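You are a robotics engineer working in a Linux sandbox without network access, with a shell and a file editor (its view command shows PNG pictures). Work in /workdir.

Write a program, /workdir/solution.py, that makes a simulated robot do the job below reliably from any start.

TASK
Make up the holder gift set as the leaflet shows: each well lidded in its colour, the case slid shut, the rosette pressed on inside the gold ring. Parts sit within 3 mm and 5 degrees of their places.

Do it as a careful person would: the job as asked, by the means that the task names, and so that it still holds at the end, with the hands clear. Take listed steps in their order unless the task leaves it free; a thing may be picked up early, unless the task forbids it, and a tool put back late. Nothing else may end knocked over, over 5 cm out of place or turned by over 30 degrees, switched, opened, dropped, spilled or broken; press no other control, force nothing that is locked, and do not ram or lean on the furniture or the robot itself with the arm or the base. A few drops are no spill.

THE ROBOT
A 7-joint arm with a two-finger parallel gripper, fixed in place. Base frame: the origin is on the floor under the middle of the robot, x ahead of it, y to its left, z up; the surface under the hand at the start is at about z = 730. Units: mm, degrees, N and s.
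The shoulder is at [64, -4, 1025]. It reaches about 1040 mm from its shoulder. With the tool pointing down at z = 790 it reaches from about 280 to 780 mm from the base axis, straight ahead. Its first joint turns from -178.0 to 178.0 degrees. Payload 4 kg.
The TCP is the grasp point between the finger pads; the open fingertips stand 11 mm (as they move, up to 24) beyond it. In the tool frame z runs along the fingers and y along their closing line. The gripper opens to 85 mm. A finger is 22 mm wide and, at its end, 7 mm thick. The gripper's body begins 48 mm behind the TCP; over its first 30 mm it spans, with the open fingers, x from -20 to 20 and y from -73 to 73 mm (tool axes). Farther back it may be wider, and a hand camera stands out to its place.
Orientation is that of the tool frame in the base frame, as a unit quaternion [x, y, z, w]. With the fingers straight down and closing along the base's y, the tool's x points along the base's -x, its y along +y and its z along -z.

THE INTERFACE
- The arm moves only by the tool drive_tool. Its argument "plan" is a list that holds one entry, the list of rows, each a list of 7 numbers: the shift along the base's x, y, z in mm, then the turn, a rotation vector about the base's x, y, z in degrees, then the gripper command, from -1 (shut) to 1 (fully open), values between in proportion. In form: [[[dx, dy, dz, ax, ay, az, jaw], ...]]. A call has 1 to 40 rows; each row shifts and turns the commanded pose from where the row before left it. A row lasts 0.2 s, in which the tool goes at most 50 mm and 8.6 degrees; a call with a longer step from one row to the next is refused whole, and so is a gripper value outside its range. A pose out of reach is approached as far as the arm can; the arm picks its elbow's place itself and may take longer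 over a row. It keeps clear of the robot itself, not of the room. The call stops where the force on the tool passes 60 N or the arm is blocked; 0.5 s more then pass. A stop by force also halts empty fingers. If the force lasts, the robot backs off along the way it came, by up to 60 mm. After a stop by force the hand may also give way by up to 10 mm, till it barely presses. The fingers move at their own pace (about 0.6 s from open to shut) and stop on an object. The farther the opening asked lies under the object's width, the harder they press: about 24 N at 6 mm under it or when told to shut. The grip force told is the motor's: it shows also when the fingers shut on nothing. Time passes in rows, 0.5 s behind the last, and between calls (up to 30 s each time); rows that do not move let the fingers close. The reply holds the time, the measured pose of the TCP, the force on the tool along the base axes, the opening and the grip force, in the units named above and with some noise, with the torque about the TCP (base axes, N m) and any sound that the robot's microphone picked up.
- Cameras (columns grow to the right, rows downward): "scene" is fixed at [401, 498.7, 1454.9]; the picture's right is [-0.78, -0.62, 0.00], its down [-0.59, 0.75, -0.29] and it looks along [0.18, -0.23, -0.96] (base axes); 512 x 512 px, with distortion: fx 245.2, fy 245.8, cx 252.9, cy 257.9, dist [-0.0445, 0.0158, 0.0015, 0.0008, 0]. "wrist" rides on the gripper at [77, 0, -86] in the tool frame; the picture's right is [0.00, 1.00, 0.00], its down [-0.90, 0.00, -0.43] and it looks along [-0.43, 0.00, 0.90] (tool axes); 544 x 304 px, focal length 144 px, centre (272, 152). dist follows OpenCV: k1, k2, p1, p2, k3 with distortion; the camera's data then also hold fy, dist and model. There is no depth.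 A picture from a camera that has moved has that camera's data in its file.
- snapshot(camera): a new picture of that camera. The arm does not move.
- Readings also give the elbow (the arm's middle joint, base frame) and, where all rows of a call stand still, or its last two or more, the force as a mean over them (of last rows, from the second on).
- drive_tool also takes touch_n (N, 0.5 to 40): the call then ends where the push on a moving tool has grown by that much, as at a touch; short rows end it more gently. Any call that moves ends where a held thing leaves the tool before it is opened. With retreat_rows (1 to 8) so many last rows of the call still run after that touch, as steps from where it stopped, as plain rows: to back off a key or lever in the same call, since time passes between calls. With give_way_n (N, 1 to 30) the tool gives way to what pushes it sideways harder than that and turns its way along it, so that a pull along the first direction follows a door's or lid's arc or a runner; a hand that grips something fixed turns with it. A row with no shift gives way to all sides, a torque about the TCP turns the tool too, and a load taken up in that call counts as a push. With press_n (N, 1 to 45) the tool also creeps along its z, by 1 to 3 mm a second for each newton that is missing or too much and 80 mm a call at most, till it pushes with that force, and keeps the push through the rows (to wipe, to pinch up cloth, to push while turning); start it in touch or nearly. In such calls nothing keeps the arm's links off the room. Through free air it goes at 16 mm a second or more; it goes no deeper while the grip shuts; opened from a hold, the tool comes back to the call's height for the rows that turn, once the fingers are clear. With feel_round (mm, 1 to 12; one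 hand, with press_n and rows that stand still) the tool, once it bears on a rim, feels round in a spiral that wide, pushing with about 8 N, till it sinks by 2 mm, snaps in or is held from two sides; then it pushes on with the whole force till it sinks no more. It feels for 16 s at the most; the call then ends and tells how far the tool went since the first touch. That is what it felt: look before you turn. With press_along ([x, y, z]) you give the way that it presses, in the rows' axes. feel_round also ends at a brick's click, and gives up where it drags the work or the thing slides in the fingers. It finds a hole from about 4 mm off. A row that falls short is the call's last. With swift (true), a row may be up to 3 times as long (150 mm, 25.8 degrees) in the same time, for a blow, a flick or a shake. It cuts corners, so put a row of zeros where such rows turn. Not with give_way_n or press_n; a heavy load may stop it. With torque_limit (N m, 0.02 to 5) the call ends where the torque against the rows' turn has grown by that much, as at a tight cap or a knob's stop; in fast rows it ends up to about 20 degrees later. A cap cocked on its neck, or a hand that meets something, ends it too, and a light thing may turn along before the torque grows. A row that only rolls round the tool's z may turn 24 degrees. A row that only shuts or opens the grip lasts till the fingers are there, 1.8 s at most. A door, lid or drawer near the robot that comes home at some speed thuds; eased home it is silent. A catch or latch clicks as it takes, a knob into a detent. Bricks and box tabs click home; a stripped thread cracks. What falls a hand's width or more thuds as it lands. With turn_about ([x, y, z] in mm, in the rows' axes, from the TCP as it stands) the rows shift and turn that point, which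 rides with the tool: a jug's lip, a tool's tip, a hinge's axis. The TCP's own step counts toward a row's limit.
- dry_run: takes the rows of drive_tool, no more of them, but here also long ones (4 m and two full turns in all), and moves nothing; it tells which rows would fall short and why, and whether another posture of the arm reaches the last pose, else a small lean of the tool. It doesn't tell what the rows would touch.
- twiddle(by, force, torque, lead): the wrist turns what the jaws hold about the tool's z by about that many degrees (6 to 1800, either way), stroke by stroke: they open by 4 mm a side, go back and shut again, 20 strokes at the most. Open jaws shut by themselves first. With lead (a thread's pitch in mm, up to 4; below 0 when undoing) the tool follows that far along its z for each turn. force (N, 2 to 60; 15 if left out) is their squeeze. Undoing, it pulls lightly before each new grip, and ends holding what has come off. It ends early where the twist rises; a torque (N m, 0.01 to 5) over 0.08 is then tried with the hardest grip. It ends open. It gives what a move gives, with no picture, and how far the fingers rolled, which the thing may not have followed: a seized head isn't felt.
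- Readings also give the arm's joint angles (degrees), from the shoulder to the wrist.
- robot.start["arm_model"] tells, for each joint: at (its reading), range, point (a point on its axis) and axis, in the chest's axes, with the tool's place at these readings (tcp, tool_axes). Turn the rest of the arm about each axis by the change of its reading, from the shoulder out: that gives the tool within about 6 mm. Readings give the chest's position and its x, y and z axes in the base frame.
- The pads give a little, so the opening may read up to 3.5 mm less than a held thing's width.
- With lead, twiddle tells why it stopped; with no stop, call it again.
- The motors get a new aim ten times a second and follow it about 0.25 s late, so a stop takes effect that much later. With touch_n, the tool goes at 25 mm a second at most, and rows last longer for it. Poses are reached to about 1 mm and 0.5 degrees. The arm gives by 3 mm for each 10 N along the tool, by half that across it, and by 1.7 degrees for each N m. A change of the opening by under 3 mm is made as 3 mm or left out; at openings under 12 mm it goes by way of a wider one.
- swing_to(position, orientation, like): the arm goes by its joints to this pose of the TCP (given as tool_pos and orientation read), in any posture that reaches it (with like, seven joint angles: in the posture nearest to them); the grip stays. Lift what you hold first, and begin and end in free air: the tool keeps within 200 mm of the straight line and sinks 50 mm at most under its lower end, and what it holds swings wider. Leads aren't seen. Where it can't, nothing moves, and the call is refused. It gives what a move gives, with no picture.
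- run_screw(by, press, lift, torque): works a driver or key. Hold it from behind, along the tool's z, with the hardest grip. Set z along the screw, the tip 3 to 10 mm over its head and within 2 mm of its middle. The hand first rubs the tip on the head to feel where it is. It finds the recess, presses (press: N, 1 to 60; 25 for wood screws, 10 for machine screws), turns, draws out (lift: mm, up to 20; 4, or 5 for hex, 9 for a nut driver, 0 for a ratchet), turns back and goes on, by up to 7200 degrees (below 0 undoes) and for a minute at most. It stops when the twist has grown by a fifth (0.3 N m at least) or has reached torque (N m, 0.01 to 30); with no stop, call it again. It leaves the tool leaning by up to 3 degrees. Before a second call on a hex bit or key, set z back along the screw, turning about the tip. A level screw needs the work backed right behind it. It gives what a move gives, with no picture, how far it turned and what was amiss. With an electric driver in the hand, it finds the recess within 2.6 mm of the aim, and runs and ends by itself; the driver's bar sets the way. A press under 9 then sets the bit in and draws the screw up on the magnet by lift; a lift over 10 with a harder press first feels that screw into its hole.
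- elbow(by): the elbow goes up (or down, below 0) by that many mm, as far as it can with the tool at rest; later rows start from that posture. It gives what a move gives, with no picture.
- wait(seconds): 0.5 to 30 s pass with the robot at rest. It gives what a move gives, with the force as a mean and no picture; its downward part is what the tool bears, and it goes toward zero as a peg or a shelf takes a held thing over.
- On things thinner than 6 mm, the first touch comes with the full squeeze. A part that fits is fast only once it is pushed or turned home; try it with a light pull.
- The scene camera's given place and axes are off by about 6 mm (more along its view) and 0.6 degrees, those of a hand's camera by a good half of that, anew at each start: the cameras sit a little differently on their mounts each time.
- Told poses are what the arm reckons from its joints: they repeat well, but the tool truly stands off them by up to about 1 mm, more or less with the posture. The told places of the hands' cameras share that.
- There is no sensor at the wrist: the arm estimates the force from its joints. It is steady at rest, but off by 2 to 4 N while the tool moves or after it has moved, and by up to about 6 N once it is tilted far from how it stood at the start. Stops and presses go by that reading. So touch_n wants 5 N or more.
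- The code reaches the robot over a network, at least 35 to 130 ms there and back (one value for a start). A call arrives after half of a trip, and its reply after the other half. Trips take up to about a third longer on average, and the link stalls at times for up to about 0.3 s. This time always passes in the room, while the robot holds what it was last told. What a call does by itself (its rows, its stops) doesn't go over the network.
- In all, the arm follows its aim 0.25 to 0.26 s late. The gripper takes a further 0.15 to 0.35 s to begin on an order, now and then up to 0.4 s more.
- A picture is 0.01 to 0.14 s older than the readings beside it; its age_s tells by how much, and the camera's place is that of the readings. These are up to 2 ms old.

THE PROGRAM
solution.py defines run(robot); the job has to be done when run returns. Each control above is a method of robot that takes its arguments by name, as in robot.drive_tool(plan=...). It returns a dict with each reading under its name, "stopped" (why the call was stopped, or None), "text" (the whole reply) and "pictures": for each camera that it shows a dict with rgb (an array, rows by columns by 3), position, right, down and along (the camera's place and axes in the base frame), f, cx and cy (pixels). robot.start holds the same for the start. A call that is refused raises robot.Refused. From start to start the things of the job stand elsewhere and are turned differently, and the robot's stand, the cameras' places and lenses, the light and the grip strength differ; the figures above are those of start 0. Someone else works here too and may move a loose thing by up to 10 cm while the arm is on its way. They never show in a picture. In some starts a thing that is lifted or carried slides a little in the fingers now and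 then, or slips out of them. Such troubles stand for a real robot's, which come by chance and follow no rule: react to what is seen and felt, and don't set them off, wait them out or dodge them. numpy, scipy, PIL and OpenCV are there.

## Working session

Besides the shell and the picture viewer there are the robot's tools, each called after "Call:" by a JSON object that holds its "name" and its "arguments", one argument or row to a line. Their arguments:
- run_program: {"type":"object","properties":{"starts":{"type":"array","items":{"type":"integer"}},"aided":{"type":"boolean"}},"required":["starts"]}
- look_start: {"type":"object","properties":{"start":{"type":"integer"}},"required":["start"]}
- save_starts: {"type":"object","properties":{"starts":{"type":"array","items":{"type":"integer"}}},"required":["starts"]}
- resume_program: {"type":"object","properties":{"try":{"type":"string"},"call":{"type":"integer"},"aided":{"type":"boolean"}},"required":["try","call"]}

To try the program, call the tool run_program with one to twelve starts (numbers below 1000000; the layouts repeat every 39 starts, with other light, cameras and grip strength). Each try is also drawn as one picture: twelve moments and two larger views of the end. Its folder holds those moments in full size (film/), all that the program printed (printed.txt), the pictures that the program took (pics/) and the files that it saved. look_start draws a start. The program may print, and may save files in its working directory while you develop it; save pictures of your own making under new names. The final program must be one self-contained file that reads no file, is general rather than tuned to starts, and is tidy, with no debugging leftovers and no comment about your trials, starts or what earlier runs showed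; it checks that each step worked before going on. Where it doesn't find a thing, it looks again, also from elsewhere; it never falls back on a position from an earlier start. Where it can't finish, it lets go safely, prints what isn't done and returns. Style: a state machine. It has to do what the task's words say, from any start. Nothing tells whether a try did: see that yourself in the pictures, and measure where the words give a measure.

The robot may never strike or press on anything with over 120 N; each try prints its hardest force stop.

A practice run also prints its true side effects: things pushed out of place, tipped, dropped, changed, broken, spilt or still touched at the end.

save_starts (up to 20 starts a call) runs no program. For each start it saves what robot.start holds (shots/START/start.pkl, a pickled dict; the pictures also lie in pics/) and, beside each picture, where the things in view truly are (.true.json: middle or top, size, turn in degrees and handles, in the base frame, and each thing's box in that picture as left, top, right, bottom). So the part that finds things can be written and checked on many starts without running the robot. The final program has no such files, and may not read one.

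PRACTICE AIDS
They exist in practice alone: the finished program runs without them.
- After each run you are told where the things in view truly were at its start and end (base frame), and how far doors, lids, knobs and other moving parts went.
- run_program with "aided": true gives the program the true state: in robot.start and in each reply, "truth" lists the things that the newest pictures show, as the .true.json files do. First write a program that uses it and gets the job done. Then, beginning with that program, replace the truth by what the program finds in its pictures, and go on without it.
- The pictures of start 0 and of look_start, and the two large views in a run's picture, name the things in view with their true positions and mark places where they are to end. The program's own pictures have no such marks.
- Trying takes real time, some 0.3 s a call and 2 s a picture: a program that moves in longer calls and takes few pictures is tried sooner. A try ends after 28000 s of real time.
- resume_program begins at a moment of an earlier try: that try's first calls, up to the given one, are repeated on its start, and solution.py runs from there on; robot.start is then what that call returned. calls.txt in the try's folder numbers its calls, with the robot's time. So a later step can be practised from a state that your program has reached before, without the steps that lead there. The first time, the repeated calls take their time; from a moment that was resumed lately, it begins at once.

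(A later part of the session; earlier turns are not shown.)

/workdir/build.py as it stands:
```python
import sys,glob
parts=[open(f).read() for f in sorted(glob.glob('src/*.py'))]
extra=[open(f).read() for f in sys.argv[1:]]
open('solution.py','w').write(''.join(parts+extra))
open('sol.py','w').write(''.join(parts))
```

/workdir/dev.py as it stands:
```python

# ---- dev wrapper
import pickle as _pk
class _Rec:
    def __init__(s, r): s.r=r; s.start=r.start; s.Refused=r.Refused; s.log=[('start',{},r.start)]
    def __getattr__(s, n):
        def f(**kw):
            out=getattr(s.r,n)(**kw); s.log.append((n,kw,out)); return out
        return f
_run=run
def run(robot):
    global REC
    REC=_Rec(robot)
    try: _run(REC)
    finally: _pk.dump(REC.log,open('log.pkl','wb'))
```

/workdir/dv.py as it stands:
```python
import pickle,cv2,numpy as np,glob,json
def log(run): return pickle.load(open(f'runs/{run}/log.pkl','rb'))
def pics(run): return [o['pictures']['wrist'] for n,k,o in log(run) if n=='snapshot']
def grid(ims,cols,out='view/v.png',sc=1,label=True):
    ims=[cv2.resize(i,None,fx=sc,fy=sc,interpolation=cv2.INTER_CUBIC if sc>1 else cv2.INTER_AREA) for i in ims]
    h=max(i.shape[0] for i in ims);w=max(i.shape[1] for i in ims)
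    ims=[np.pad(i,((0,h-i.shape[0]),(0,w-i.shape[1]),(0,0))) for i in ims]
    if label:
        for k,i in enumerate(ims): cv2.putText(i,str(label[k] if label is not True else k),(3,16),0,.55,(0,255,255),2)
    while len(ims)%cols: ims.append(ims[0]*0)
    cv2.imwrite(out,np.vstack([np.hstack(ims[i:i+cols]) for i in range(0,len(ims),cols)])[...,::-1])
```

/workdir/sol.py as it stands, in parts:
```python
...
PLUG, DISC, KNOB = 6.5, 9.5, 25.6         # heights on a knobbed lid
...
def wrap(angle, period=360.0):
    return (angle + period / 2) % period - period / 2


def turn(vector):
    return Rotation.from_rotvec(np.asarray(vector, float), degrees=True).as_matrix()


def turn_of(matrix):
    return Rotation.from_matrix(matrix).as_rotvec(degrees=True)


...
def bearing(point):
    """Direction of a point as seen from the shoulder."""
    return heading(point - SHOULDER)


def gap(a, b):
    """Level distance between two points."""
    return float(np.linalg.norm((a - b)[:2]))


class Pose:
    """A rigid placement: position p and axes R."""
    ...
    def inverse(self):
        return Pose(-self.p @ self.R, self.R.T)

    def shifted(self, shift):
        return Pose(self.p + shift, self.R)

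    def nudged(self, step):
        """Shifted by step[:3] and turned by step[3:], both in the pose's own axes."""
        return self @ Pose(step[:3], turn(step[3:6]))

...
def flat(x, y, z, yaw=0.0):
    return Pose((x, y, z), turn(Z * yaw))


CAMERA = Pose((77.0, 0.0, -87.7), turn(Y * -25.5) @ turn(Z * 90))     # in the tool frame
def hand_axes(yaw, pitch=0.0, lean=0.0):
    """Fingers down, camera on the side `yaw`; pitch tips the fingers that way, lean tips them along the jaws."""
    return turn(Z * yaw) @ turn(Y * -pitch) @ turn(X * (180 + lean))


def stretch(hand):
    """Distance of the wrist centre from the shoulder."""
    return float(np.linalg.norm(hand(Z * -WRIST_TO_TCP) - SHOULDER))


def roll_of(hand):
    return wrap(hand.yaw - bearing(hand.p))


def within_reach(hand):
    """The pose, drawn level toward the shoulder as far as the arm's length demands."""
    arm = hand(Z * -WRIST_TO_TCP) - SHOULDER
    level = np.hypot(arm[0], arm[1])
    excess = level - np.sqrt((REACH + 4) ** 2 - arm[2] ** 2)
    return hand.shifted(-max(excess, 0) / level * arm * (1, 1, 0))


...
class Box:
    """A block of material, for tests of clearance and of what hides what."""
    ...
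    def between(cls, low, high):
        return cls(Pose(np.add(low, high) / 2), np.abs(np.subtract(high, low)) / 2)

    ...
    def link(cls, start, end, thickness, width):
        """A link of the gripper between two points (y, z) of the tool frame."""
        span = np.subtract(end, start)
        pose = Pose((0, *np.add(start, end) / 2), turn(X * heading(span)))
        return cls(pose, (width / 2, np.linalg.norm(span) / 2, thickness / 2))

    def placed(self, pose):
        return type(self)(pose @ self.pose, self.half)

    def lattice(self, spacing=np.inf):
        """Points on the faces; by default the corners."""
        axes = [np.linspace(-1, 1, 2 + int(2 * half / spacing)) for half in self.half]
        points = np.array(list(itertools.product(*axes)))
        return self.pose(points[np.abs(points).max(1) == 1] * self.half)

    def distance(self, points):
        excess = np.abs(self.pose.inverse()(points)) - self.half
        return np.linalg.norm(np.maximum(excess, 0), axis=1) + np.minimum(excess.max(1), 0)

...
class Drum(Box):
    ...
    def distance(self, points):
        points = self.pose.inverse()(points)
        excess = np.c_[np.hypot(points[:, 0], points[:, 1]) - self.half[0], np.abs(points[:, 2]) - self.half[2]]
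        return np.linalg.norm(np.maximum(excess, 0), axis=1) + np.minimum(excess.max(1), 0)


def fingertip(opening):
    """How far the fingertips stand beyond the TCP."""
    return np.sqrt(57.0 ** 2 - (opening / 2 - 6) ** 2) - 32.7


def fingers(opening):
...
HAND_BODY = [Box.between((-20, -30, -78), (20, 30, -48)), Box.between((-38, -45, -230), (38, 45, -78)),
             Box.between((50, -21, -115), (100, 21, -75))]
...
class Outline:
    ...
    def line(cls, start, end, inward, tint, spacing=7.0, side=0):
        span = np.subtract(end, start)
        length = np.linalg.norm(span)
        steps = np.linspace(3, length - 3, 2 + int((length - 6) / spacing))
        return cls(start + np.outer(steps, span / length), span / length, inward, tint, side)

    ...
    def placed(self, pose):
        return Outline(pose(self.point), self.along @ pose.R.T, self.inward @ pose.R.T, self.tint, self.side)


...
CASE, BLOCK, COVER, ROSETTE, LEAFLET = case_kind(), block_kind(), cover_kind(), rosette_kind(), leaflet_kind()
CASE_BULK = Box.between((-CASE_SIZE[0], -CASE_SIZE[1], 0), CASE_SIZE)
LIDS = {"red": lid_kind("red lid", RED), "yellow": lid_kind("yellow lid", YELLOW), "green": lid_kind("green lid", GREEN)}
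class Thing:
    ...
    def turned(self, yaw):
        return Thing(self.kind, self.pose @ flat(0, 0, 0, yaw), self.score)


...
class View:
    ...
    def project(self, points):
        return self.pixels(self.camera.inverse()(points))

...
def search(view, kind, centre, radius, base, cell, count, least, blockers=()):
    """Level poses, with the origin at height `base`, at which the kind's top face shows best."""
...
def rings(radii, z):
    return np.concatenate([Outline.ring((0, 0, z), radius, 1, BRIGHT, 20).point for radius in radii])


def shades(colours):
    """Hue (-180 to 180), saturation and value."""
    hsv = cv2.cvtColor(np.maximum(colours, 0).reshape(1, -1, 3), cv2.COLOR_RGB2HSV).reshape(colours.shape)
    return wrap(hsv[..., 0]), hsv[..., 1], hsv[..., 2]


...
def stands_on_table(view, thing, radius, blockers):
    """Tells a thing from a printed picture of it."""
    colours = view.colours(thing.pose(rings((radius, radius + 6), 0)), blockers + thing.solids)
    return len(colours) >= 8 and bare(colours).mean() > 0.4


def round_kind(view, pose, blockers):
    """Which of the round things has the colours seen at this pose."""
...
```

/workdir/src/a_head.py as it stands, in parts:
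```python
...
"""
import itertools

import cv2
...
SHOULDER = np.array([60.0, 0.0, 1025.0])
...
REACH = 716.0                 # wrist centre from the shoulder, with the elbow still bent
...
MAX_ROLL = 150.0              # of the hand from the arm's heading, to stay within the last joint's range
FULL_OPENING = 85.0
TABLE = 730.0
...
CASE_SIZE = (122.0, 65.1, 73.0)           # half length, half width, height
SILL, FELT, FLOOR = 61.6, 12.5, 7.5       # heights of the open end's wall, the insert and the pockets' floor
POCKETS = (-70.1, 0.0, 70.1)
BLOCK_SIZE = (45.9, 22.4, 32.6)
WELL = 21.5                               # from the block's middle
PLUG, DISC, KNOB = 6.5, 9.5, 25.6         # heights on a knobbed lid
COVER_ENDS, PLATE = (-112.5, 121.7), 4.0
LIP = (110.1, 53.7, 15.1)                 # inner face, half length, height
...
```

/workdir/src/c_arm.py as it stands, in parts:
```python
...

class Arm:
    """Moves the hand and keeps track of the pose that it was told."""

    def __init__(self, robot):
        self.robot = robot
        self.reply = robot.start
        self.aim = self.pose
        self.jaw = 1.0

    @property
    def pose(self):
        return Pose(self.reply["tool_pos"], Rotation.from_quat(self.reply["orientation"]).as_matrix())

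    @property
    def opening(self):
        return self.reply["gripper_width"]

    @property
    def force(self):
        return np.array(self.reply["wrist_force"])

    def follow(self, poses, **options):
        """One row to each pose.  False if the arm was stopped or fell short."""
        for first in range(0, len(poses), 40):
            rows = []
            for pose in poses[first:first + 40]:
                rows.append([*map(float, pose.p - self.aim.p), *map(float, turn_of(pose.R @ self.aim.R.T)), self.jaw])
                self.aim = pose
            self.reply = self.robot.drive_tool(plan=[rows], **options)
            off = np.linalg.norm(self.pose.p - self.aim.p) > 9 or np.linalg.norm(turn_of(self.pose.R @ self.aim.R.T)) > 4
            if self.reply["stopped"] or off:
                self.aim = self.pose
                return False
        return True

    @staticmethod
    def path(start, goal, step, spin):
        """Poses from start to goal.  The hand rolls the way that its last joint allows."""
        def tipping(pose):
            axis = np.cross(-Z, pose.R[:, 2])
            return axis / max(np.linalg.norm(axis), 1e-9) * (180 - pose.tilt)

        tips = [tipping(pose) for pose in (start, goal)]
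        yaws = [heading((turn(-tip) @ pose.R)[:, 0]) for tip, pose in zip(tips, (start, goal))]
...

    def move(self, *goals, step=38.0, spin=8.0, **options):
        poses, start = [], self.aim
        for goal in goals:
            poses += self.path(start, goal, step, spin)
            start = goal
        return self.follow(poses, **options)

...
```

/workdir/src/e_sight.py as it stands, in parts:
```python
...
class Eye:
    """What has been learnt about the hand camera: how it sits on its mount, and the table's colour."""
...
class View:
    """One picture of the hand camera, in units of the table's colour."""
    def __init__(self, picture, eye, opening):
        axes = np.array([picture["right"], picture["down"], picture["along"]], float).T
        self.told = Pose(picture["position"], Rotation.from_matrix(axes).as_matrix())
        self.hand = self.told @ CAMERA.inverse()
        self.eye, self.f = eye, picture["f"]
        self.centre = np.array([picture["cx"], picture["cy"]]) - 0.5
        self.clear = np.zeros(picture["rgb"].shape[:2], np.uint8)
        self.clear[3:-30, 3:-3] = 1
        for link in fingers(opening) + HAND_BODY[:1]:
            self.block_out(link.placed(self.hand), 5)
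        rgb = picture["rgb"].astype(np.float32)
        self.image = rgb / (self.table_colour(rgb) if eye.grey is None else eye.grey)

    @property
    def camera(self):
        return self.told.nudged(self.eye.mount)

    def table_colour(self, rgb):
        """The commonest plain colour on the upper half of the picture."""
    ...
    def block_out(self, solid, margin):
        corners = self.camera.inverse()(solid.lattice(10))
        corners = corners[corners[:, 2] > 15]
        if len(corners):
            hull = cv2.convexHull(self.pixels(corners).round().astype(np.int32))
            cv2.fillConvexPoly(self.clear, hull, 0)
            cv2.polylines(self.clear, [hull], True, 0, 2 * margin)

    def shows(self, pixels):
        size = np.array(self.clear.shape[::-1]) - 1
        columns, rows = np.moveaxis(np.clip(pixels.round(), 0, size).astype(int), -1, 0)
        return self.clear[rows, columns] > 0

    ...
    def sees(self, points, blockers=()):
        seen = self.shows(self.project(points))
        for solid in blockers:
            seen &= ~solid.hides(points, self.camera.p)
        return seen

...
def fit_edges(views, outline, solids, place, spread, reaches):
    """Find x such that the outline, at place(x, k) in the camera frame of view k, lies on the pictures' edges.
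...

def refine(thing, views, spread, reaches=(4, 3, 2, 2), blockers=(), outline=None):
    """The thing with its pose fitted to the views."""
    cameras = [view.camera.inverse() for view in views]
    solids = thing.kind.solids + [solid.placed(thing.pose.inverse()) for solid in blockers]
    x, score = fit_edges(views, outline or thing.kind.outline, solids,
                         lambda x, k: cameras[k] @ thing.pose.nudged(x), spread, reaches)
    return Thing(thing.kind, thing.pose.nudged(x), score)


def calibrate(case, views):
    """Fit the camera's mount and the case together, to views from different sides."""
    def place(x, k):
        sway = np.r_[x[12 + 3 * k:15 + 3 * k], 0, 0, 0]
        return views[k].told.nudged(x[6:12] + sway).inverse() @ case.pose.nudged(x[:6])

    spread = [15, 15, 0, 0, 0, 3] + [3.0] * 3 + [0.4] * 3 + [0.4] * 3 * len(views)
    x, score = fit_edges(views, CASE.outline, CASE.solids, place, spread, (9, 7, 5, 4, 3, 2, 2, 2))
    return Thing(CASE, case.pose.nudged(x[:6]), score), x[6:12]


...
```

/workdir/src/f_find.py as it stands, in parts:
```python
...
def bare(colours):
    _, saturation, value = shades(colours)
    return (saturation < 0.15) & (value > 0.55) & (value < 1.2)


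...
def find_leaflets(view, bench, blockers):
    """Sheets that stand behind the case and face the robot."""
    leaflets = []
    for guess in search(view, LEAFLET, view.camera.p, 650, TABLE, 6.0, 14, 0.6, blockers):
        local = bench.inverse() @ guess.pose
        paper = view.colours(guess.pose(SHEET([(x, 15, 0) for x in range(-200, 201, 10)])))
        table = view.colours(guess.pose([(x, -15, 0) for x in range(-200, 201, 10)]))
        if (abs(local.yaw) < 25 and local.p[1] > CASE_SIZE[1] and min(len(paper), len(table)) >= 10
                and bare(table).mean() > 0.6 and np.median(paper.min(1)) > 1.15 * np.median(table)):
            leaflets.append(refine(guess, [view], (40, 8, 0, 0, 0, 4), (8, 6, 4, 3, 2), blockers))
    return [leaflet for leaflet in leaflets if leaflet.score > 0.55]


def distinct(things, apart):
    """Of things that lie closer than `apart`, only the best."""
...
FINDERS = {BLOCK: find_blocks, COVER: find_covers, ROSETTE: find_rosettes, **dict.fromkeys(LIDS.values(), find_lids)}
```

```bash
cd /workdir; python3 - <<'EOF'
s=open('/workdir/src/c_arm.py').read()
a=s.index('class Arm'); b=s.index('    @staticmethod')
s=s[:a]+'''class Arm:
    """Moves the hand; `pose` is where it last read."""

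    def __init__(self, robot):
        self.robot = robot
        self.jaw = 1.0
        self.note(robot.start)

    def note(self, reply):
        self.pose = Pose(reply["tool_pos"], Rotation.from_quat(reply["orientation"]).as_matrix())
        self.opening = reply["gripper_width"]
        self.force = np.array(reply["wrist_force"])
        return not reply["stopped"]

    def drive(self, rows, **options):
        """Rows of shift and turn.  False if the arm was stopped."""
        return self.note(self.robot.drive_tool(plan=[[[*map(float, row), self.jaw] for row in rows]], **options))

    def follow(self, poses, **options):
        """One row to each pose.  False if the arm was stopped or fell short."""
        for first in range(0, len(poses), 40):
            batch = poses[first:first + 40]
            rows = [[*(b.p - a.p), *turn_of(b.R @ a.R.T)] for a, b in zip([self.pose] + batch, batch)]
            if not self.drive(rows, **options):
                return False
            miss = self.pose.inverse() @ batch[-1]
            if np.linalg.norm(miss.p) > 9 or np.linalg.norm(turn_of(miss.R)) > 4:
                return False
        return True

'''+s[b:]
a=s.index('    def move(')
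s=s[:a]+'''    def move(self, *goals, step=36.0, spin=7.0, **options):
        poses, start = [], self.pose
        for goal in goals:
            poses += self.path(start, goal, step, spin)
            start = goal
        return self.follow(poses, **options)

    def shift(self, vector, step=20.0, **options):
        """A straight move without any turn."""
        count = int(np.clip(np.ceil(np.linalg.norm(vector) / step), 1, 40))
        return self.drive([[*np.divide(vector, count), 0, 0, 0]] * count, **options)

    def set_jaws(self, opening):
        """The opening that the next rows ask for."""
        self.jaw = float(np.clip(2 * opening / FULL_OPENING - 1, -1, 1))

    def grip(self, opening):
        self.set_jaws(opening)
        return self.drive(np.zeros((4, 6)))

    def unwind(self, goal):
        """Go to a pose with the elbow up and the last joint in the middle of its range."""
        posture = [bearing(goal.p), 25.0, 0.0, 85.0, 0.0, 70.0, 0.0]
        try:
            self.note(self.robot.swing_to(position=goal.p.tolist(), like=posture,
                                          orientation=Rotation.from_matrix(goal.R).as_quat().tolist()))
        except self.robot.Refused:
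            self.move(goal)
'''
open('/workdir/src/c_arm.py','w').write(s)

s=open('/workdir/src/e_sight.py').read()
a=s.index('def refine'); b=s.index('def calibrate')
s=s[:a]+'''def refine(thing, views, spread, reaches=(4, 3, 2, 2), blockers=(), outline=None, pivot=None):
    """The thing with its pose fitted to the views; it may shift and turn by `spread` in the pivot's axes."""
    pivot = pivot or thing.pose
    rest = pivot.inverse() @ thing.pose
    cameras = [view.camera.inverse() for view in views]
    solids = thing.kind.solids + [solid.placed(thing.pose.inverse()) for solid in blockers]
    x, score = fit_edges(views, outline or thing.kind.outline, solids,
                         lambda x, k: cameras[k] @ pivot.nudged(x) @ rest, spread, reaches)
    return Thing(thing.kind, pivot.nudged(x) @ rest, score)


'''+s[b:]
open('/workdir/src/e_sight.py','w').write(s)
s=open('/workdir/src/f_find.py').read()
s=s.replace("(x, -15, 0) for x","(x, -10, 0) for x").replace("local.p[1] > CASE_SIZE[1] and","CASE_SIZE[1] < local.p[1] < 350 and").replace("bare(table).mean() > 0.6 and","bare(table).mean() > 0.5 and")
open('/workdir/src/f_find.py','w').write(s)
s=open('/workdir/src/a_head.py').read()
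s=s.replace("import itertools\n","import functools\nimport itertools\n")
open('/workdir/src/a_head.py','w').write(s)
EOF
cat > src/g_plan.py <<'EOF'


# ---------------------------------------------------------------- grips

class Handle:
    """How a kind of thing is taken: the openings to use, and the hand's possible poses in the thing's frame."""

    def __init__(self, width, gape, release):
        self.width, self.gape, self.release = width, gape, release
        self.holds = []

    def add(self, spot, yaw, pitch, lean=0, cost=0.0):
        """`spot` is where the lowest corner of the fingertips comes to, seen along the jaws."""
        axes = hand_axes(yaw, pitch, lean)
        rise = 11 * abs(axes[2, 0]) + (self.width / 2 + 7.5) * abs(axes[2, 1])
        hold = Pose(np.add(spot, Z * rise) - axes[:, 2] * fingertip(self.width), axes)
        self.holds.append((cost + abs(pitch) + 4 * abs(lean), hold))


def make_handles():
    block, lid, cover, rosette = Handle(45, 62, 52), Handle(14, 30, 24), Handle(11.6, 28, 24), Handle(42, 60, 56)
    for pitch in range(0, 41, 5):
        for yaw in range(0, 360, 15):
            ahead = turn(Z * yaw)[:, 0]
            lid.add(ahead * pitch / 4.5 + Z * 12.5, yaw, pitch)
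            rosette.add(ahead * pitch / 8 + Z * 2.5, yaw, pitch)
        for yaw in (0, 180):
            block.add(Z * (21 - pitch / 6), yaw, pitch)
            for lean in (-20, -10, 10, 20):
                block.add(Z * (16 - abs(lean) / 2), yaw, pitch, lean)
        for side, back, lean in itertools.product((-1, 1), (0, 20, 38), (-10, 0, 10)):
            cover.add(((LIP[0] + COVER_ENDS[1]) / 2, -side * back, 1.5), side * 90, pitch, lean, back / 2)
    return {BLOCK: block, COVER: cover, ROSETTE: rosette, **dict.fromkeys(LIDS.values(), lid)}


HANDLES = make_handles()


@functools.lru_cache(maxsize=None)
def hand_points(opening):
    return np.concatenate([link.lattice(14) for link in fingers(opening)] + [part.lattice(30) for part in HAND_BODY])


def strain(hand):
    """A cost for how awkward a pose is for the arm."""
    if stretch(hand) > REACH or abs(roll_of(hand)) > MAX_ROLL or gap(hand.p, SHOULDER) < 240:
        return np.inf
    return 0.08 * abs(roll_of(hand)) + 0.5 * max(stretch(hand) - (REACH - 20), 0)


def crowding(hand, opening, solids):
    """A cost for how near the hand comes to the solids."""
    points = hand(hand_points(opening))
    if points[:, 2].min() < TABLE + 0.5:
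        return np.inf
    gaps = np.array([solid.distance(points).min() for solid in solids
                     if solid.distance(hand.p[None])[0] < 200] + [np.inf])
    return np.inf if gaps.min() < 0 else 0.6 * (np.maximum(10 - gaps, 0) ** 2).sum()


def cheapest(options, extra):
    """Of (cost, value) pairs, the one with the lowest cost + extra(value); extra is never negative."""
    best = (np.inf, None)
    for cost, value in sorted(options, key=lambda option: option[0]):
        if cost >= best[0]:
            break
        best = min(best, (cost + extra(value), value), key=lambda option: option[0])
    return best


def plan_put(kind, hold, goals, solids):
    """(cost, goal): the best of the goal poses for a thing that is held so."""
    return cheapest([(strain(goal @ hold) + strain(goal.shifted(Z * 25) @ hold), goal) for goal in goals],
                    lambda goal: crowding(goal @ hold, HANDLES[kind].release, solids))


def plan_take(thing, solids, onward=lambda hold: 0.0):
    """(cost, hold): the best way to take the thing; onward(hold) is the cost of what is to follow."""
    def extra(hold):
        hand = thing.pose @ hold
        cost = sum(crowding(hand @ Pose(Z * -back), handle.gape, solids) for back in (0, 20))
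        return cost + onward(hold) if cost < np.inf else cost

    handle = HANDLES[thing.kind]
    return cheapest([(cost + strain(thing.pose @ hold), hold) for cost, hold in handle.holds], extra)


def camera_over(spot, yaw, pitch=0.0):
    """A hand pose that has the camera at the spot, tipped further if the arm is too short."""
    while True:
        axes = hand_axes(yaw, pitch)
        hand = Pose(spot - axes @ CAMERA.p, axes)
        if stretch(hand) < REACH or pitch > 40:
            return within_reach(hand)
        pitch += 3


# ---------------------------------------------------------------- the table

class Bench:
    """What is known of the table.  Its frame lies under the case, with y away from the robot."""

    CELL, SPAN = 5.0, 600.0

    def __init__(self, case):
        self.case = case
        self.frame = case.pose if abs(wrap(case.pose.yaw + 90 - bearing(case.pose.p))) < 90 else case.turned(180).pose
        self.bulk = [CASE_BULK.placed(case.pose)]
        self.loose, self.leaflets = [], []
        self.free = False

    def solids(self, but=None):
        stops = Box.between((-CASE_SIZE[0] - 13, -CASE_SIZE[1] - 13, 0), (CASE_SIZE[0] + 13, CASE_SIZE[1] + 13, 12))
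        things = [self.case, *self.leaflets, *self.loose]
        return [stops.placed(self.frame)] + [solid for thing in things if thing is not but for solid in thing.solids]

    def chart(self, view):
        """Note the leaflets and the bare table that a view shows."""
        self.leaflets = distinct(self.leaflets + find_leaflets(view, self.frame, self.bulk), 300)
        image, clear, _ = view.plan(self.frame, self.SPAN, self.CELL)
        self.free = self.free | clear & bare(image)

    def update(self, view, centre, radius, kinds):
        """Replace what is remembered of these kinds around a spot by what the view shows."""
        found = [thing for finder in dict.fromkeys(FINDERS[kind] for kind in kinds)
                 for thing in finder(view, centre, radius, self.bulk)]
        found = distinct([thing for thing in found if abs(self.frame.inverse()(thing.pose.p)[0]) < self.SPAN - 40], 28)

        def outdated(old):
            if any(gap(old.pose.p, new.pose.p) < 28 or old.kind is new.kind is COVER for new in found):
                return True
            in_view = view.sees(old.pose(old.kind.face.point), self.bulk).mean() > 0.9
            return old.kind in kinds and gap(old.pose.p, centre) < radius - 10 and in_view

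        self.loose = [thing for thing in self.loose if not outdated(thing)] + found
        return found
EOF
cat > src/h_job.py <<'EOF'


# ---------------------------------------------------------------- the job

FAR_ROW, NEAR_ROW = ("red", "yellow", "green"), ("yellow", "green", "red")     # from the closed end, as in the leaflet
TRAVEL = TABLE + 140.0
GROOVE = SILL + 0.5


class Step:
    """One part that has to go to one place, which is given in the case's frame."""

    def __init__(self, name, kind, place, base=None):
        self.name, self.kind, self.place, self.base = name, kind, place, base
        self.result = None
        self.tries = 0


def leaflet_steps():
    blocks = [Step(f"block in pocket {k + 1}", BLOCK, flat(x, 0, FLOOR, 90)) for k, x in enumerate(POCKETS)]
    lids = [Step(f"{colour} lid on the {row} well of block {k + 1}", LIDS[colour],
                 flat(POCKETS[k], y, FLOOR + BLOCK_SIZE[2] - PLUG), blocks[k])
            for row, y, colours in (("far", WELL, FAR_ROW), ("near", -WELL, NEAR_ROW)) for k, colour in enumerate(colours)]
    cover = Step("case slid shut", COVER, flat(0, 0, GROOVE + PLATE))
    return blocks + lids + [cover, Step("rosette pressed on", ROSETTE, cover.place, cover)]


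class GiveUp(Exception):
    pass


class Job:
    def __init__(self, robot):
        self.robot, self.arm, self.eye = robot, Arm(robot), Eye()
        self.steps = leaflet_steps()
        self.bench = self.step = self.target = self.hold = None
        self.lookouts = 0

    def run(self):
        state = self.find_case
        try:
            while state:
                state = state()
        except GiveUp as trouble:
            print("Stopped:", trouble)

    # ---- helpers

    def look(self):
        picture = self.robot.snapshot(camera="wrist")["pictures"]["wrist"]
        view = View(picture, self.eye, self.arm.opening)
        self.arm.pose = view.hand
        return view

    def travel(self, goal, height=TRAVEL):
        """Up, across and down; from and to the back of the table by way of the case's line."""
        def lifted(pose):
            return within_reach(pose.shifted(Z * max(height - pose.p[2], 0)))

        def drawn_in(pose):
            return pose.shifted(-self.bench.frame.R[:, 1] * max(self.bench.frame.inverse()(pose.p)[1] - 20, 0))

        ends = [lifted(self.arm.pose), lifted(goal)]
        way = [ends[0], *(map(drawn_in, ends) if gap(ends[0].p, ends[1].p) > 80 else ()), ends[1], goal]
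        way = [pose for pose, last in zip(way, [self.arm.pose] + way) if pose is goal or np.linalg.norm(pose.p - last.p) > 2]
        return self.arm.move(*way)

    def look_from(self, x, y, height, pitch=0.0):
        """A picture with the camera over a spot of the bench."""
        frame = self.bench.frame
        self.travel(camera_over(frame((x, y, height)), frame.yaw + 90, pitch))
        return self.look()

    def solids(self, but=None):
        return self.bench.solids(but) + [solid for step in self.steps if step.result for solid in step.result.solids]

    def place_of(self, step, case):
        """Where the step's part belongs, given how the parts below it have come to lie."""
        place = self.bench.case.pose @ step.place
        if step.base and step.base.result:
            ideal = self.bench.case.pose @ step.base.place
            actual = step.base.result.pose
            actual = flat(*actual.p[:2], ideal.p[2], ideal.yaw + wrap(actual.yaw - ideal.yaw, 180))
            place = actual @ ideal.inverse() @ place
        return case.pose @ self.bench.case.pose.inverse() @ place

    def goals(self):
        place = self.place_of(self.step, self.bench.case)
        if self.step.kind is COVER:
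            return [place.nudged([245, 0, 0, 0, 0, 0])]
        return [place @ flat(0, 0, 0, yaw) for yaw in range(0, 360, self.step.kind.period or 15)]

    def held(self, view):
        """The part as it lies in the fingers."""
        kind = self.step.kind
        pads = view.hand @ Pose(Z * (fingertip(HANDLES[kind].width) - 6))
        thing = Thing(kind, view.hand @ self.hold.inverse())
        thing = refine(thing, [view], (3, 0.7, 2, 1.5, 4, 1.5), (5, 4, 3, 2, 2), pivot=pads)
        print("held", kind.name, round(thing.score, 2), *describe(pads, view.hand @ self.hold.inverse(), thing.pose))
        return thing

    # ---- states

    def find_case(self):
        arm = self.arm
        arm.move(within_reach(arm.pose.shifted(Z * max(0, 1040 - arm.pose.p[2]))))
        middle = float(np.clip(bearing(arm.pose.p), 25, 45))
        for sweep in (0, -30, 30, -60, 60, -90, 90):
            arm.unwind(Pose(SHOULDER + turn(Z * (middle + sweep)) @ (470, 0, 0), hand_axes(middle + sweep, 15)))
            view = self.look()
            case = find_case(view)
            if case:
                self.eye.grey = view.grey
                self.bench = Bench(case)
                return self.calibrate
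        raise GiveUp("the case is not to be seen")

    def calibrate(self):
        frame, views = self.bench.frame, []
        for spot, yaw, pitch in (((0, -70, 190), 90, 20), ((-40, -50, 140), 10, 0), ((50, -70, 150), 170, 0), ((0, -40, 125), 90, 12)):
            self.travel(within_reach(frame @ Pose(spot, hand_axes(yaw, pitch))), TABLE + 125)
            views.append(self.look())
        case, mount = max((calibrate(self.bench.case.turned(yaw), views) for yaw in (0, 180)), key=lambda fit: fit[0].score)
        print("case", case.pose.p.round(1), round(case.pose.yaw, 2), round(case.score, 2), mount.round(2))
        self.eye.mount, self.bench = mount, Bench(case)
        self.bench.chart(views[0])
        return self.survey

    def survey(self):
        for x in (280, 0, -280):
            view = self.look_from(x, -110, 370, 15)
            self.bench.chart(view)
            self.bench.update(view, view.camera.p, 330, FINDERS)
        print([(t.kind.name, *self.bench.frame.inverse()(t.pose.p)[:2].round().tolist()) for t in self.bench.loose + self.bench.leaflets])
        return self.choose

    def choose(self):
        self.step = next((step for step in self.steps if not step.result), None)
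        if self.step is None:
            return None
        self.step.tries += 1
        if self.step.tries > 3:
            raise GiveUp("too many tries")
        things = [thing for thing in self.bench.loose if thing.kind is self.step.kind]
        if not things:
            return self.survey
        self.target = min(things, key=lambda thing: self.plan(thing)[0])
        return self.approach

    def plan(self, thing):
        solids, goals = self.solids(thing), self.goals()
        return plan_take(thing, solids, lambda hold: min(plan_put(thing.kind, hold, goals, solids)[0], 500))

    def approach(self):
        kind = self.step.kind
        cost, hold = self.plan(self.target)
        if hold is None:
            raise GiveUp("no grip")
        self.arm.set_jaws(HANDLES[kind].gape)
        self.travel(within_reach(self.target.pose @ hold @ Pose(Z * -70)))
        view = self.look()
        found = [thing for thing in self.bench.update(view, self.target.pose.p, 130, [kind]) if thing.kind is kind]
        seen = min(found, key=lambda thing: gap(thing.pose.p, self.target.pose.p), default=None)
        if seen is None:
            return self.choose
        if kind.period == 180 and abs(wrap(seen.pose.yaw - self.target.pose.yaw)) > 90:
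            seen.pose = seen.turned(180).pose
        moved = gap(seen.pose.p, self.target.pose.p) > 8 or abs(wrap(seen.pose.yaw - self.target.pose.yaw)) > 6
        self.target, self.hold = seen, hold
        print(self.step.name, "cost", round(cost), "pitch", round(180 - hold.tilt), "roll", round(roll_of(view.hand)), seen.pose.p.round(1), round(seen.pose.yaw, 1))
        return self.approach if moved else self.grasp

    def grasp(self):
        arm, handle = self.arm, HANDLES[self.step.kind]
        hand = self.target.pose @ self.hold
        ok = arm.move(hand @ Pose(Z * -30), step=20) and arm.move(hand, step=5, touch_n=9)
        print("  down", ok, (arm.pose.p - hand.p).round(1), arm.force)
        self.hold = self.target.pose.inverse() @ arm.pose
        arm.grip(0)
        print("  grip", arm.opening, arm.force)
        self.bench.loose.remove(self.target)
        arm.move(within_reach(arm.pose.shifted(Z * 25)), step=8)
        return self.carry

    def carry(self):
        kind = self.step.kind
        view = self.look()
        self.hold = self.held(view).pose.inverse() @ view.hand
        cost, self.goal = plan_put(kind, self.hold, self.goals(), self.solids())
        if self.goal is None:
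            raise GiveUp("needs staging")
        if kind in (COVER, ROSETTE):
            return self.later
        self.travel(within_reach(self.goal.shifted(Z * 20) @ self.hold))
        return self.seat

    def later(self):
        return None

    def seat(self):
        arm, kind = self.arm, self.step.kind
        view = self.look()
        part = self.held(view)
        for solid in part.solids:
            view.block_out(solid, 3)
        case = refine(self.bench.case, [view], (1.5, 1.5, 0.7, 0, 0, 0.4), (3, 2, 2), self.solids()[5:])
        shift = case.pose @ self.bench.case.pose.inverse()
        print("  case", round(case.score, 2), (case.pose.p - self.bench.case.pose.p).round(2), round(case.pose.yaw - self.bench.case.pose.yaw, 2))
        goal = shift @ self.goal
        self.hold = part.pose.inverse() @ view.hand
        hand = goal @ self.hold
        arm.move(hand.shifted(Z * 10), step=5, spin=2)
        print("  above", (arm.pose.p - hand.p).round(2), turn_of(arm.pose.R @ hand.R.T).round(2), arm.force)
        free = arm.shift(Z * -13, 1.0, touch_n=7)
        print("  touch", free, (arm.pose.p - hand.p).round(2), arm.force)
        arm.grip(HANDLES[kind].release)
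        arm.move(within_reach(arm.pose.shifted(Z * 25)), step=8)
        return self.inspect

    def inspect(self):
        self.arm.set_jaws(60)
        step = self.step
        view = self.look_from(step.place.p[0], 20, 215)
        place = self.place_of(step, self.bench.case)
        thing = refine(Thing(step.kind, place), [view], (3, 3, 2, 2, 2, 3 if step.kind.period else 0), blockers=self.solids()[1:])
        rel = place.inverse() @ thing.pose
        print("  result", round(thing.score, 2), rel.p.round(2), turn_of(rel.R).round(1))
        step.result = thing
        return self.choose


def describe(pivot, old, new):
    rel = pivot.inverse() @ new @ old.inverse() @ pivot
    return rel.p.round(2), turn_of(rel.R).round(1)


def run(robot):
    Job(robot).run()
EOF
python3 - <<'EOF'
s=open('/workdir/src/e_sight.py').read()
s=s.replace("        self.image = rgb / (self.table_colour(rgb) if eye.grey is None else eye.grey)\n","        self.grey = self.table_colour(rgb) if eye.grey is None else eye.grey\n        self.image = rgb / self.grey\n")
open('/workdir/src/e_sight.py','w').write(s)
EOF
python3 build.py dev.py; python3 -c "import solution"
```

```text
(no output)
```

Call:
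{"name": "run_program", "arguments": {
  "starts": [13],
  "aided": true
}}

```text
start 13: the program ran to its end; ended at 224 s after 117 calls; force stops 0; side effects: none; picture: runs/008_start13/film.png
truly, at the start (base frame, mm): waxed holder block middle [264.0, 434.0, 746.0], turned 52.0 degrees; waxed holder block middle [296.0, 343.0, 746.0], turned 52.0 degrees; waxed holder block middle [386.0, 642.0, 746.0], turned 79.0 degrees; knobbed lid middle [355.0, 283.0, 743.0], turned -148.0 degrees; knobbed lid middle [388.0, 449.0, 743.0], turned 42.0 degrees; knobbed lid middle [485.0, 211.0, 743.0], turned -70.0 degrees; knobbed lid middle [186.0, 514.0, 743.0], turned 50.0 degrees; knobbed lid middle [469.0, 571.0, 743.0], turned 27.0 degrees; knobbed lid middle [753.0, 253.0, 743.0], turned -7.0 degrees; sliding fretwork lid middle [612.0, 33.0, 752.0], turned -45.0 degrees; stick-on rosette middle [335.0, 498.0, 740.0], turned -45.0 degrees; wooden collar middle [100.0, 554.0, 754.0], turned -49.0 degrees; presentation case middle [525.0, 356.0, 766.0], turned -45.0 degrees; narrow ribbon reel middle [59.0, 595.0, 763.0], turned 130.0 degrees
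truly, at the end (base frame, mm): waxed holder block middle [525.0, 356.0, 752.0], turned 46.0 degrees; waxed holder block middle [475.0, 405.0, 752.0], turned 45.0 degrees; waxed holder block middle [575.0, 306.0, 752.0], turned 45.0 degrees; knobbed lid middle [490.0, 419.0, 775.0], turned -148.0 degrees; knobbed lid middle [388.0, 449.0, 743.0], turned 42.0 degrees; knobbed lid middle [590.0, 321.0, 775.0], turned -70.0 degrees; knobbed lid middle [539.0, 372.0, 775.0], turned 5.0 degrees; knobbed lid middle [469.0, 571.0, 743.0], turned 27.0 degrees; knobbed lid middle [753.0, 253.0, 743.0], turned -7.0 degrees; sliding fretwork lid middle [612.0, 33.0, 752.0], turned -45.0 degrees; stick-on rosette middle [335.0, 498.0, 740.0], turned -45.0 degrees; presentation case middle [525.0, 356.0, 766.0], turned -45.0 degrees; wooden collar middle [100.0, 554.0, 754.0], turned -49.0 degrees; leaflet middle [739.0, 529.0, 863.0], turned -48.0 degrees; narrow ribbon reel middle [59.0, 595.0, 763.0], turned 130.0 degrees; narrow ribbon reel middle [18.0, 636.0, 763.0], turned 130.0 degrees
[-0.1 -1.   2. ]
  result 1.0 [-0.3   0.24 -0.36] [-0.2 -0.1 -0.3]
block in pocket 2 cost 2 pitch 0 roll -14 [264.1 434.8 730. ] 51.8
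  down True [0.2 0.3 0.1] [ 0.4 -0.8  1.4]
  grip 44.8 [1.  0.1 0.3]
held block 0.88 [-0.46 -0.24 -0.83] [ 0.2 -0.3 -0. ]
held block 0.89 [ 0.26 -0.03 -0.53] [-0.   0.1 -0. ]
  case 0.59 [-0.61 -0.96 -0.51] 0.07
  above [-0.1   0.16 10.76] [-0.05  0.16  0.18] [ 1.2 -2.2 -0.1]
  touch True [0.2  0.36 0.06] [-0.6 -0.2  3. ]
  result 0.99 [-0.33  0.46 -0.15] [ 0.3 -0.   0.3]
block in pocket 3 cost 12 pitch 5 roll 16 [386.9 642.8 730. ] 79.0
  down True [-0.2  0.3 -0.1] [ 0.2 -0.7  0. ]
  grip 45.2 [ 0.5 -0.7 -0.1]
held block 0.98 [-0.24 -0.41 -0.65] [-0. -0. -0.]
held block 0.88 [ 0.44 -0.   -0.69] [-0.   0.3  0. ]
  case 0.63 [-0.35 -0.02 -0.71] 0.05
  above [-0.22 -0.58  9.85] [ 0.12 -0.1  -0.18] [ 0.4 -1.   0.4]
  touch True [ 0.28 -0.68  0.55] [-0.3 -0.3  6.8]
  result 0.99 [-0.17 -0.06 -0.76] [-0.  -0.3 -0.2]
red lid on the far well of block 1 cost 7 pitch 0 roll 1 [355.4 283.6 730. ] 0.0
  down True [-0.2 -0.4  0.1] [ 0.3 -1.2  2.5]
  grip 14.0 [ 0.1 -3.1  2.6]
held red lid 0.0 [-0. -0. -0.] [0. 0. 0.]
held red lid 0.0 [ 0.  0. -0.] [-0. -0.  0.]
  case 0.52 [-0.46 -0.39  0.23] 0.08
  above [-0.05 -1.36 10.87] [-0.04  0.1  -0.36] [ 1.  -1.1  1.1]
  touch True [ 0.45 -0.76 -1.13] [-1.5 -1.1  4. ]
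  result 1.0 [ 0.08 -2.2  -4.01] [ 0.4 -0.   0. ]
yellow lid on the far well of block 2 cost 9 pitch 0 roll -1 [187.2 515.  730. ] 0.0
  down True [-0.4  0.7  0.7] [ 0.  -1.9  1.9]
  grip 14.5 [-0.3 -1.6  2.2]
held yellow lid 0.0 [ 0. -0.  0.] [-0.  0. -0.]
held yellow lid 0.0 [ 0. -0.  0.] [ 0. -0.  0.]
  case 0.51 [-0.46 -0.46  0.15] 0.06
  above [-0.35 -0.28 10.65] [-0.06  0.22 -0.14] [-1.  -1.9  1.3]
  touch True [ 0.05  0.12 -1.65] [-1.5 -1.8  3.5]
  result 0.97 [-1.31 -0.37 -2.58] [ 0.2 -0.  -0. ]
green lid on the far well of block 3 cost 6 pitch 0 roll 4 [486.6 212.9 730. ] 0.0
  down True [-0.3  0.   0.5] [1.2 0.9 0.8]
  grip 14.0 [1.3 0.3 1.3]
held green lid 0.0 [ 0. -0. -0.] [-0. -0. -0.]
held green lid 0.0 [ 0. -0.  0.] [ 0.  0. -0.]
  case 0.5 [ 0.21 -0.59 -0.07] 0.02
  above [ 0.28 -0.49 10.67] [-0.33 -0.09 -0.23] [-2.1 -0.5  1.4]
  touch True [ 0.28 -0.19 -1.43] [ 0.7 -1.5  4.2]
  result 1.0 [-0.2  -1.13 -5.27] [ 0.3 -0.   0. ]
[('red lid', 234.0, 89.0), ('cover', 285.0, -167.0), ('yellow lid', -164.0, -32.0), ('rosette', -237.0, -32.0), ('green lid', -193.0, 113.0), ('leaflet', 28.0, 181.0)]
Stopped: too many tries
```

```bash
cd /workdir; head -12 runs/008_start13/printed.txt; python3 -c "
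from dv import *
P=pics('008_start13'); print(len(P))
grid([p['rgb'] for p in P[8:12]+P[16:24]],3)"
```

```text
case [526.3 356.7 730. ] -45.05 0.72 [ 1.13 -6.31  5.2   0.11 -0.13  0.01]
[('green lid', 73.0, -130.0), ('red lid', 234.0, 89.0), ('cover', 284.0, -166.0), ('block', -241.0, -130.0), ('block', -154.0, -171.0), ('block', -302.0, 105.0), ('red lid', -69.0, -172.0), ('yellow lid', -164.0, -32.0), ('yellow lid', -352.0, -128.0), ('rosette', -237.0, -33.0), ('green lid', -193.0, 113.0), ('leaflet', 28.0, 181.0)]
block in pocket 1 cost 50 pitch 10 roll -2 [295.5 343.7 730. ] 52.0
  down True [ 0.5  0.5 -0. ] [ 0.7 -0.4  2.1]
  grip 47.2 [ 0.5 -1.3  2. ]
held block 0.86 [ 0.24  1.17 -0.64] [ 0.4 -0.4 -0. ]
held block 0.88 [ 0.53  0.09 -0.64] [-0.   0.5  0. ]
  case 0.69 [-0.66 -0.24 -0.15] 0.02
  above [ 0.03 -0.09 10.59] [ 0.27  0.02 -0.14] [-1.2  0.9 -1.1]
  touch False [ 0.43 -0.59 -0.11] [-0.1 -1.   2. ]
  result 1.0 [-0.3   0.24 -0.36] [-0.2 -0.1 -0.3]
block in pocket 2 cost 2 pitch 0 roll -14 [264.1 434.8 730. ] 51.8
37
```

View /workdir/view/v.png

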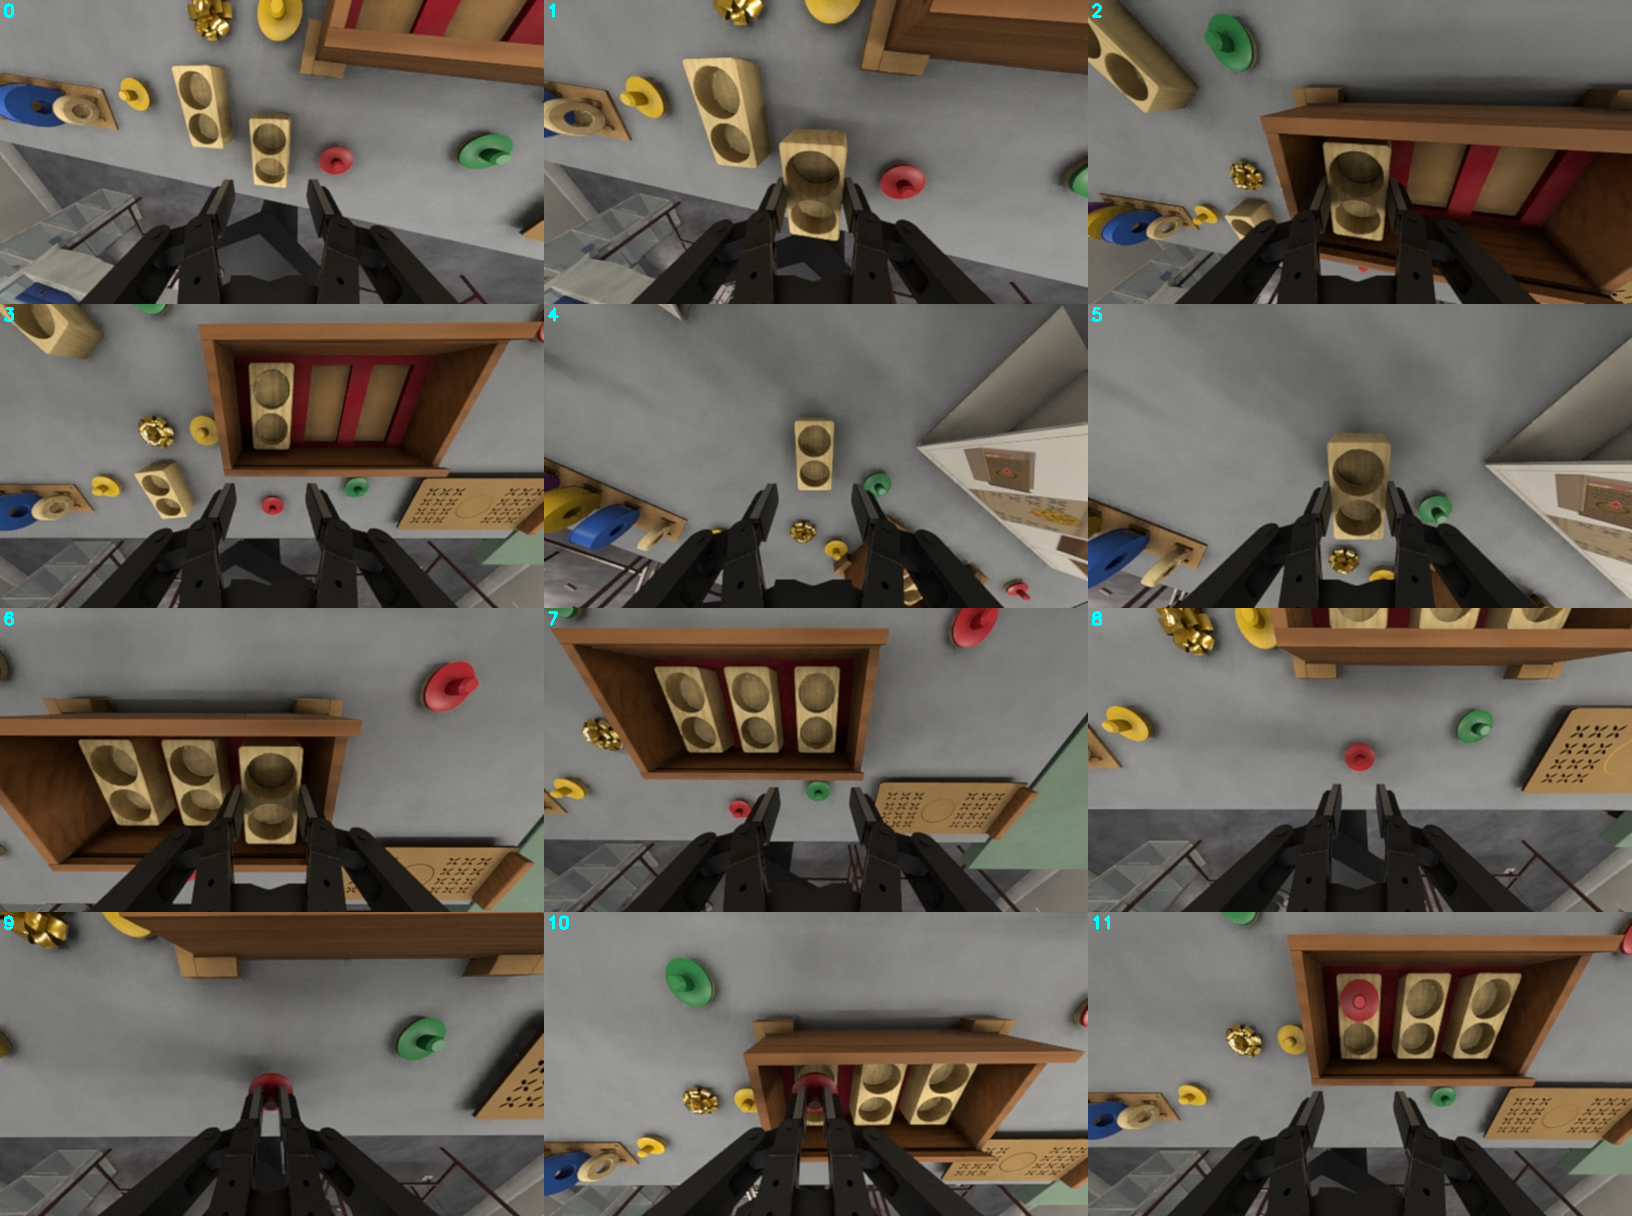

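```bash
cd /workdir; cat > rp.py <<'EOF'
from sol import *
from dv import *
import re
np.set_printoptions(suppress=True,precision=2,linewidth=160)
def views(run):
    txt=open(f'runs/{run}/printed.txt').read()
    m=re.search(r'case \[(.*?)\] (\S+) \S+ \[(.*?)\]',txt)
    eye=Eye(); L=log(run); out=[]; op=85
    for n,k,o in L:
        if 'gripper_width' in o: op=o['gripper_width']
        if n=='snapshot':
            if eye.grey is None: eye.grey=View(o['pictures']['wrist'],eye,op).grey; eye.mount=np.array(m[3].split(),float)
            v=View(o['pictures']['wrist'],eye,op); v.truth=o.get('truth'); v.rgb=o['pictures']['wrist']['rgb']; v.opening=op; out.append(v)
    return out,Thing(CASE,flat(*map(float,m[1].split()),float(m[2])))
def draw(v,things,sc=2,crop=None,mask=False,allpts=False):
    im=np.clip(v.image*130,0,255)
    if mask: im[v.clear==0]+=(0,0,50)
    im=cv2.resize(np.clip(im,0,255).astype(np.uint8),None,fx=sc,fy=sc,interpolation=cv2.INTER_CUBIC)
    for t in things:
        P=t.pose(t.kind.outline.point); ok=v.sees(P,t.solids)|allpts
        for q in v.project(P[ok]):
            if np.abs(q).max()<3000: cv2.circle(im,tuple(((q+.5)*sc-.5).round().astype(int)),0 if sc<3 else 1,(0,255,255),-1)
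    if crop is not None:
        c=((v.project(crop[0]) if len(crop[0])==3 else np.array(crop[0]))*sc).astype(int); w,h=crop[1:]
        a=int(np.clip(c[0]-w//2,0,im.shape[1]-w));b=int(np.clip(c[1]-h//2,0,im.shape[0]-h)); im=im[b:b+h,a:a+w]
    return np.ascontiguousarray(im)
EOF
python3 - <<'EOF'
from rp import *
V,case=views('008_start13'); B=[CASE_BULK.placed(case.pose)]
v=V[32]; c=np.array([388,449,730.])
for g in search(v,LIDS['yellow'],c,60,TABLE,2.0,3,.3,B):
    l=refine(g,[v],(5,5,0,0,0,0),(3,2,2),B); print(g.pose.p,g.score,l.score,round_kind(v,l.pose,B+l.solids[:1]),stands_on_table(v,l,32,B))
    print(np.median(shades(v.colours(l.pose(rings((10,13,16),DISC)),B)),axis=1))
grid([draw(v,[l],2,mask=True),draw(V[21],[],6,((272,185),540,600),True),draw(V[22],[],6,((272,185),540,600))],3)
EOF
```

```text
[388. 449. 730.] 0.99734974 1.0 <sol.Kind object at 0x7fc742241480> True
[43.87  0.78  1.16]
[344. 489. 730.] 0.3286019 0.0 <sol.Kind object at 0x7fc742241480> True
[39.43  0.47  0.8 ]
```

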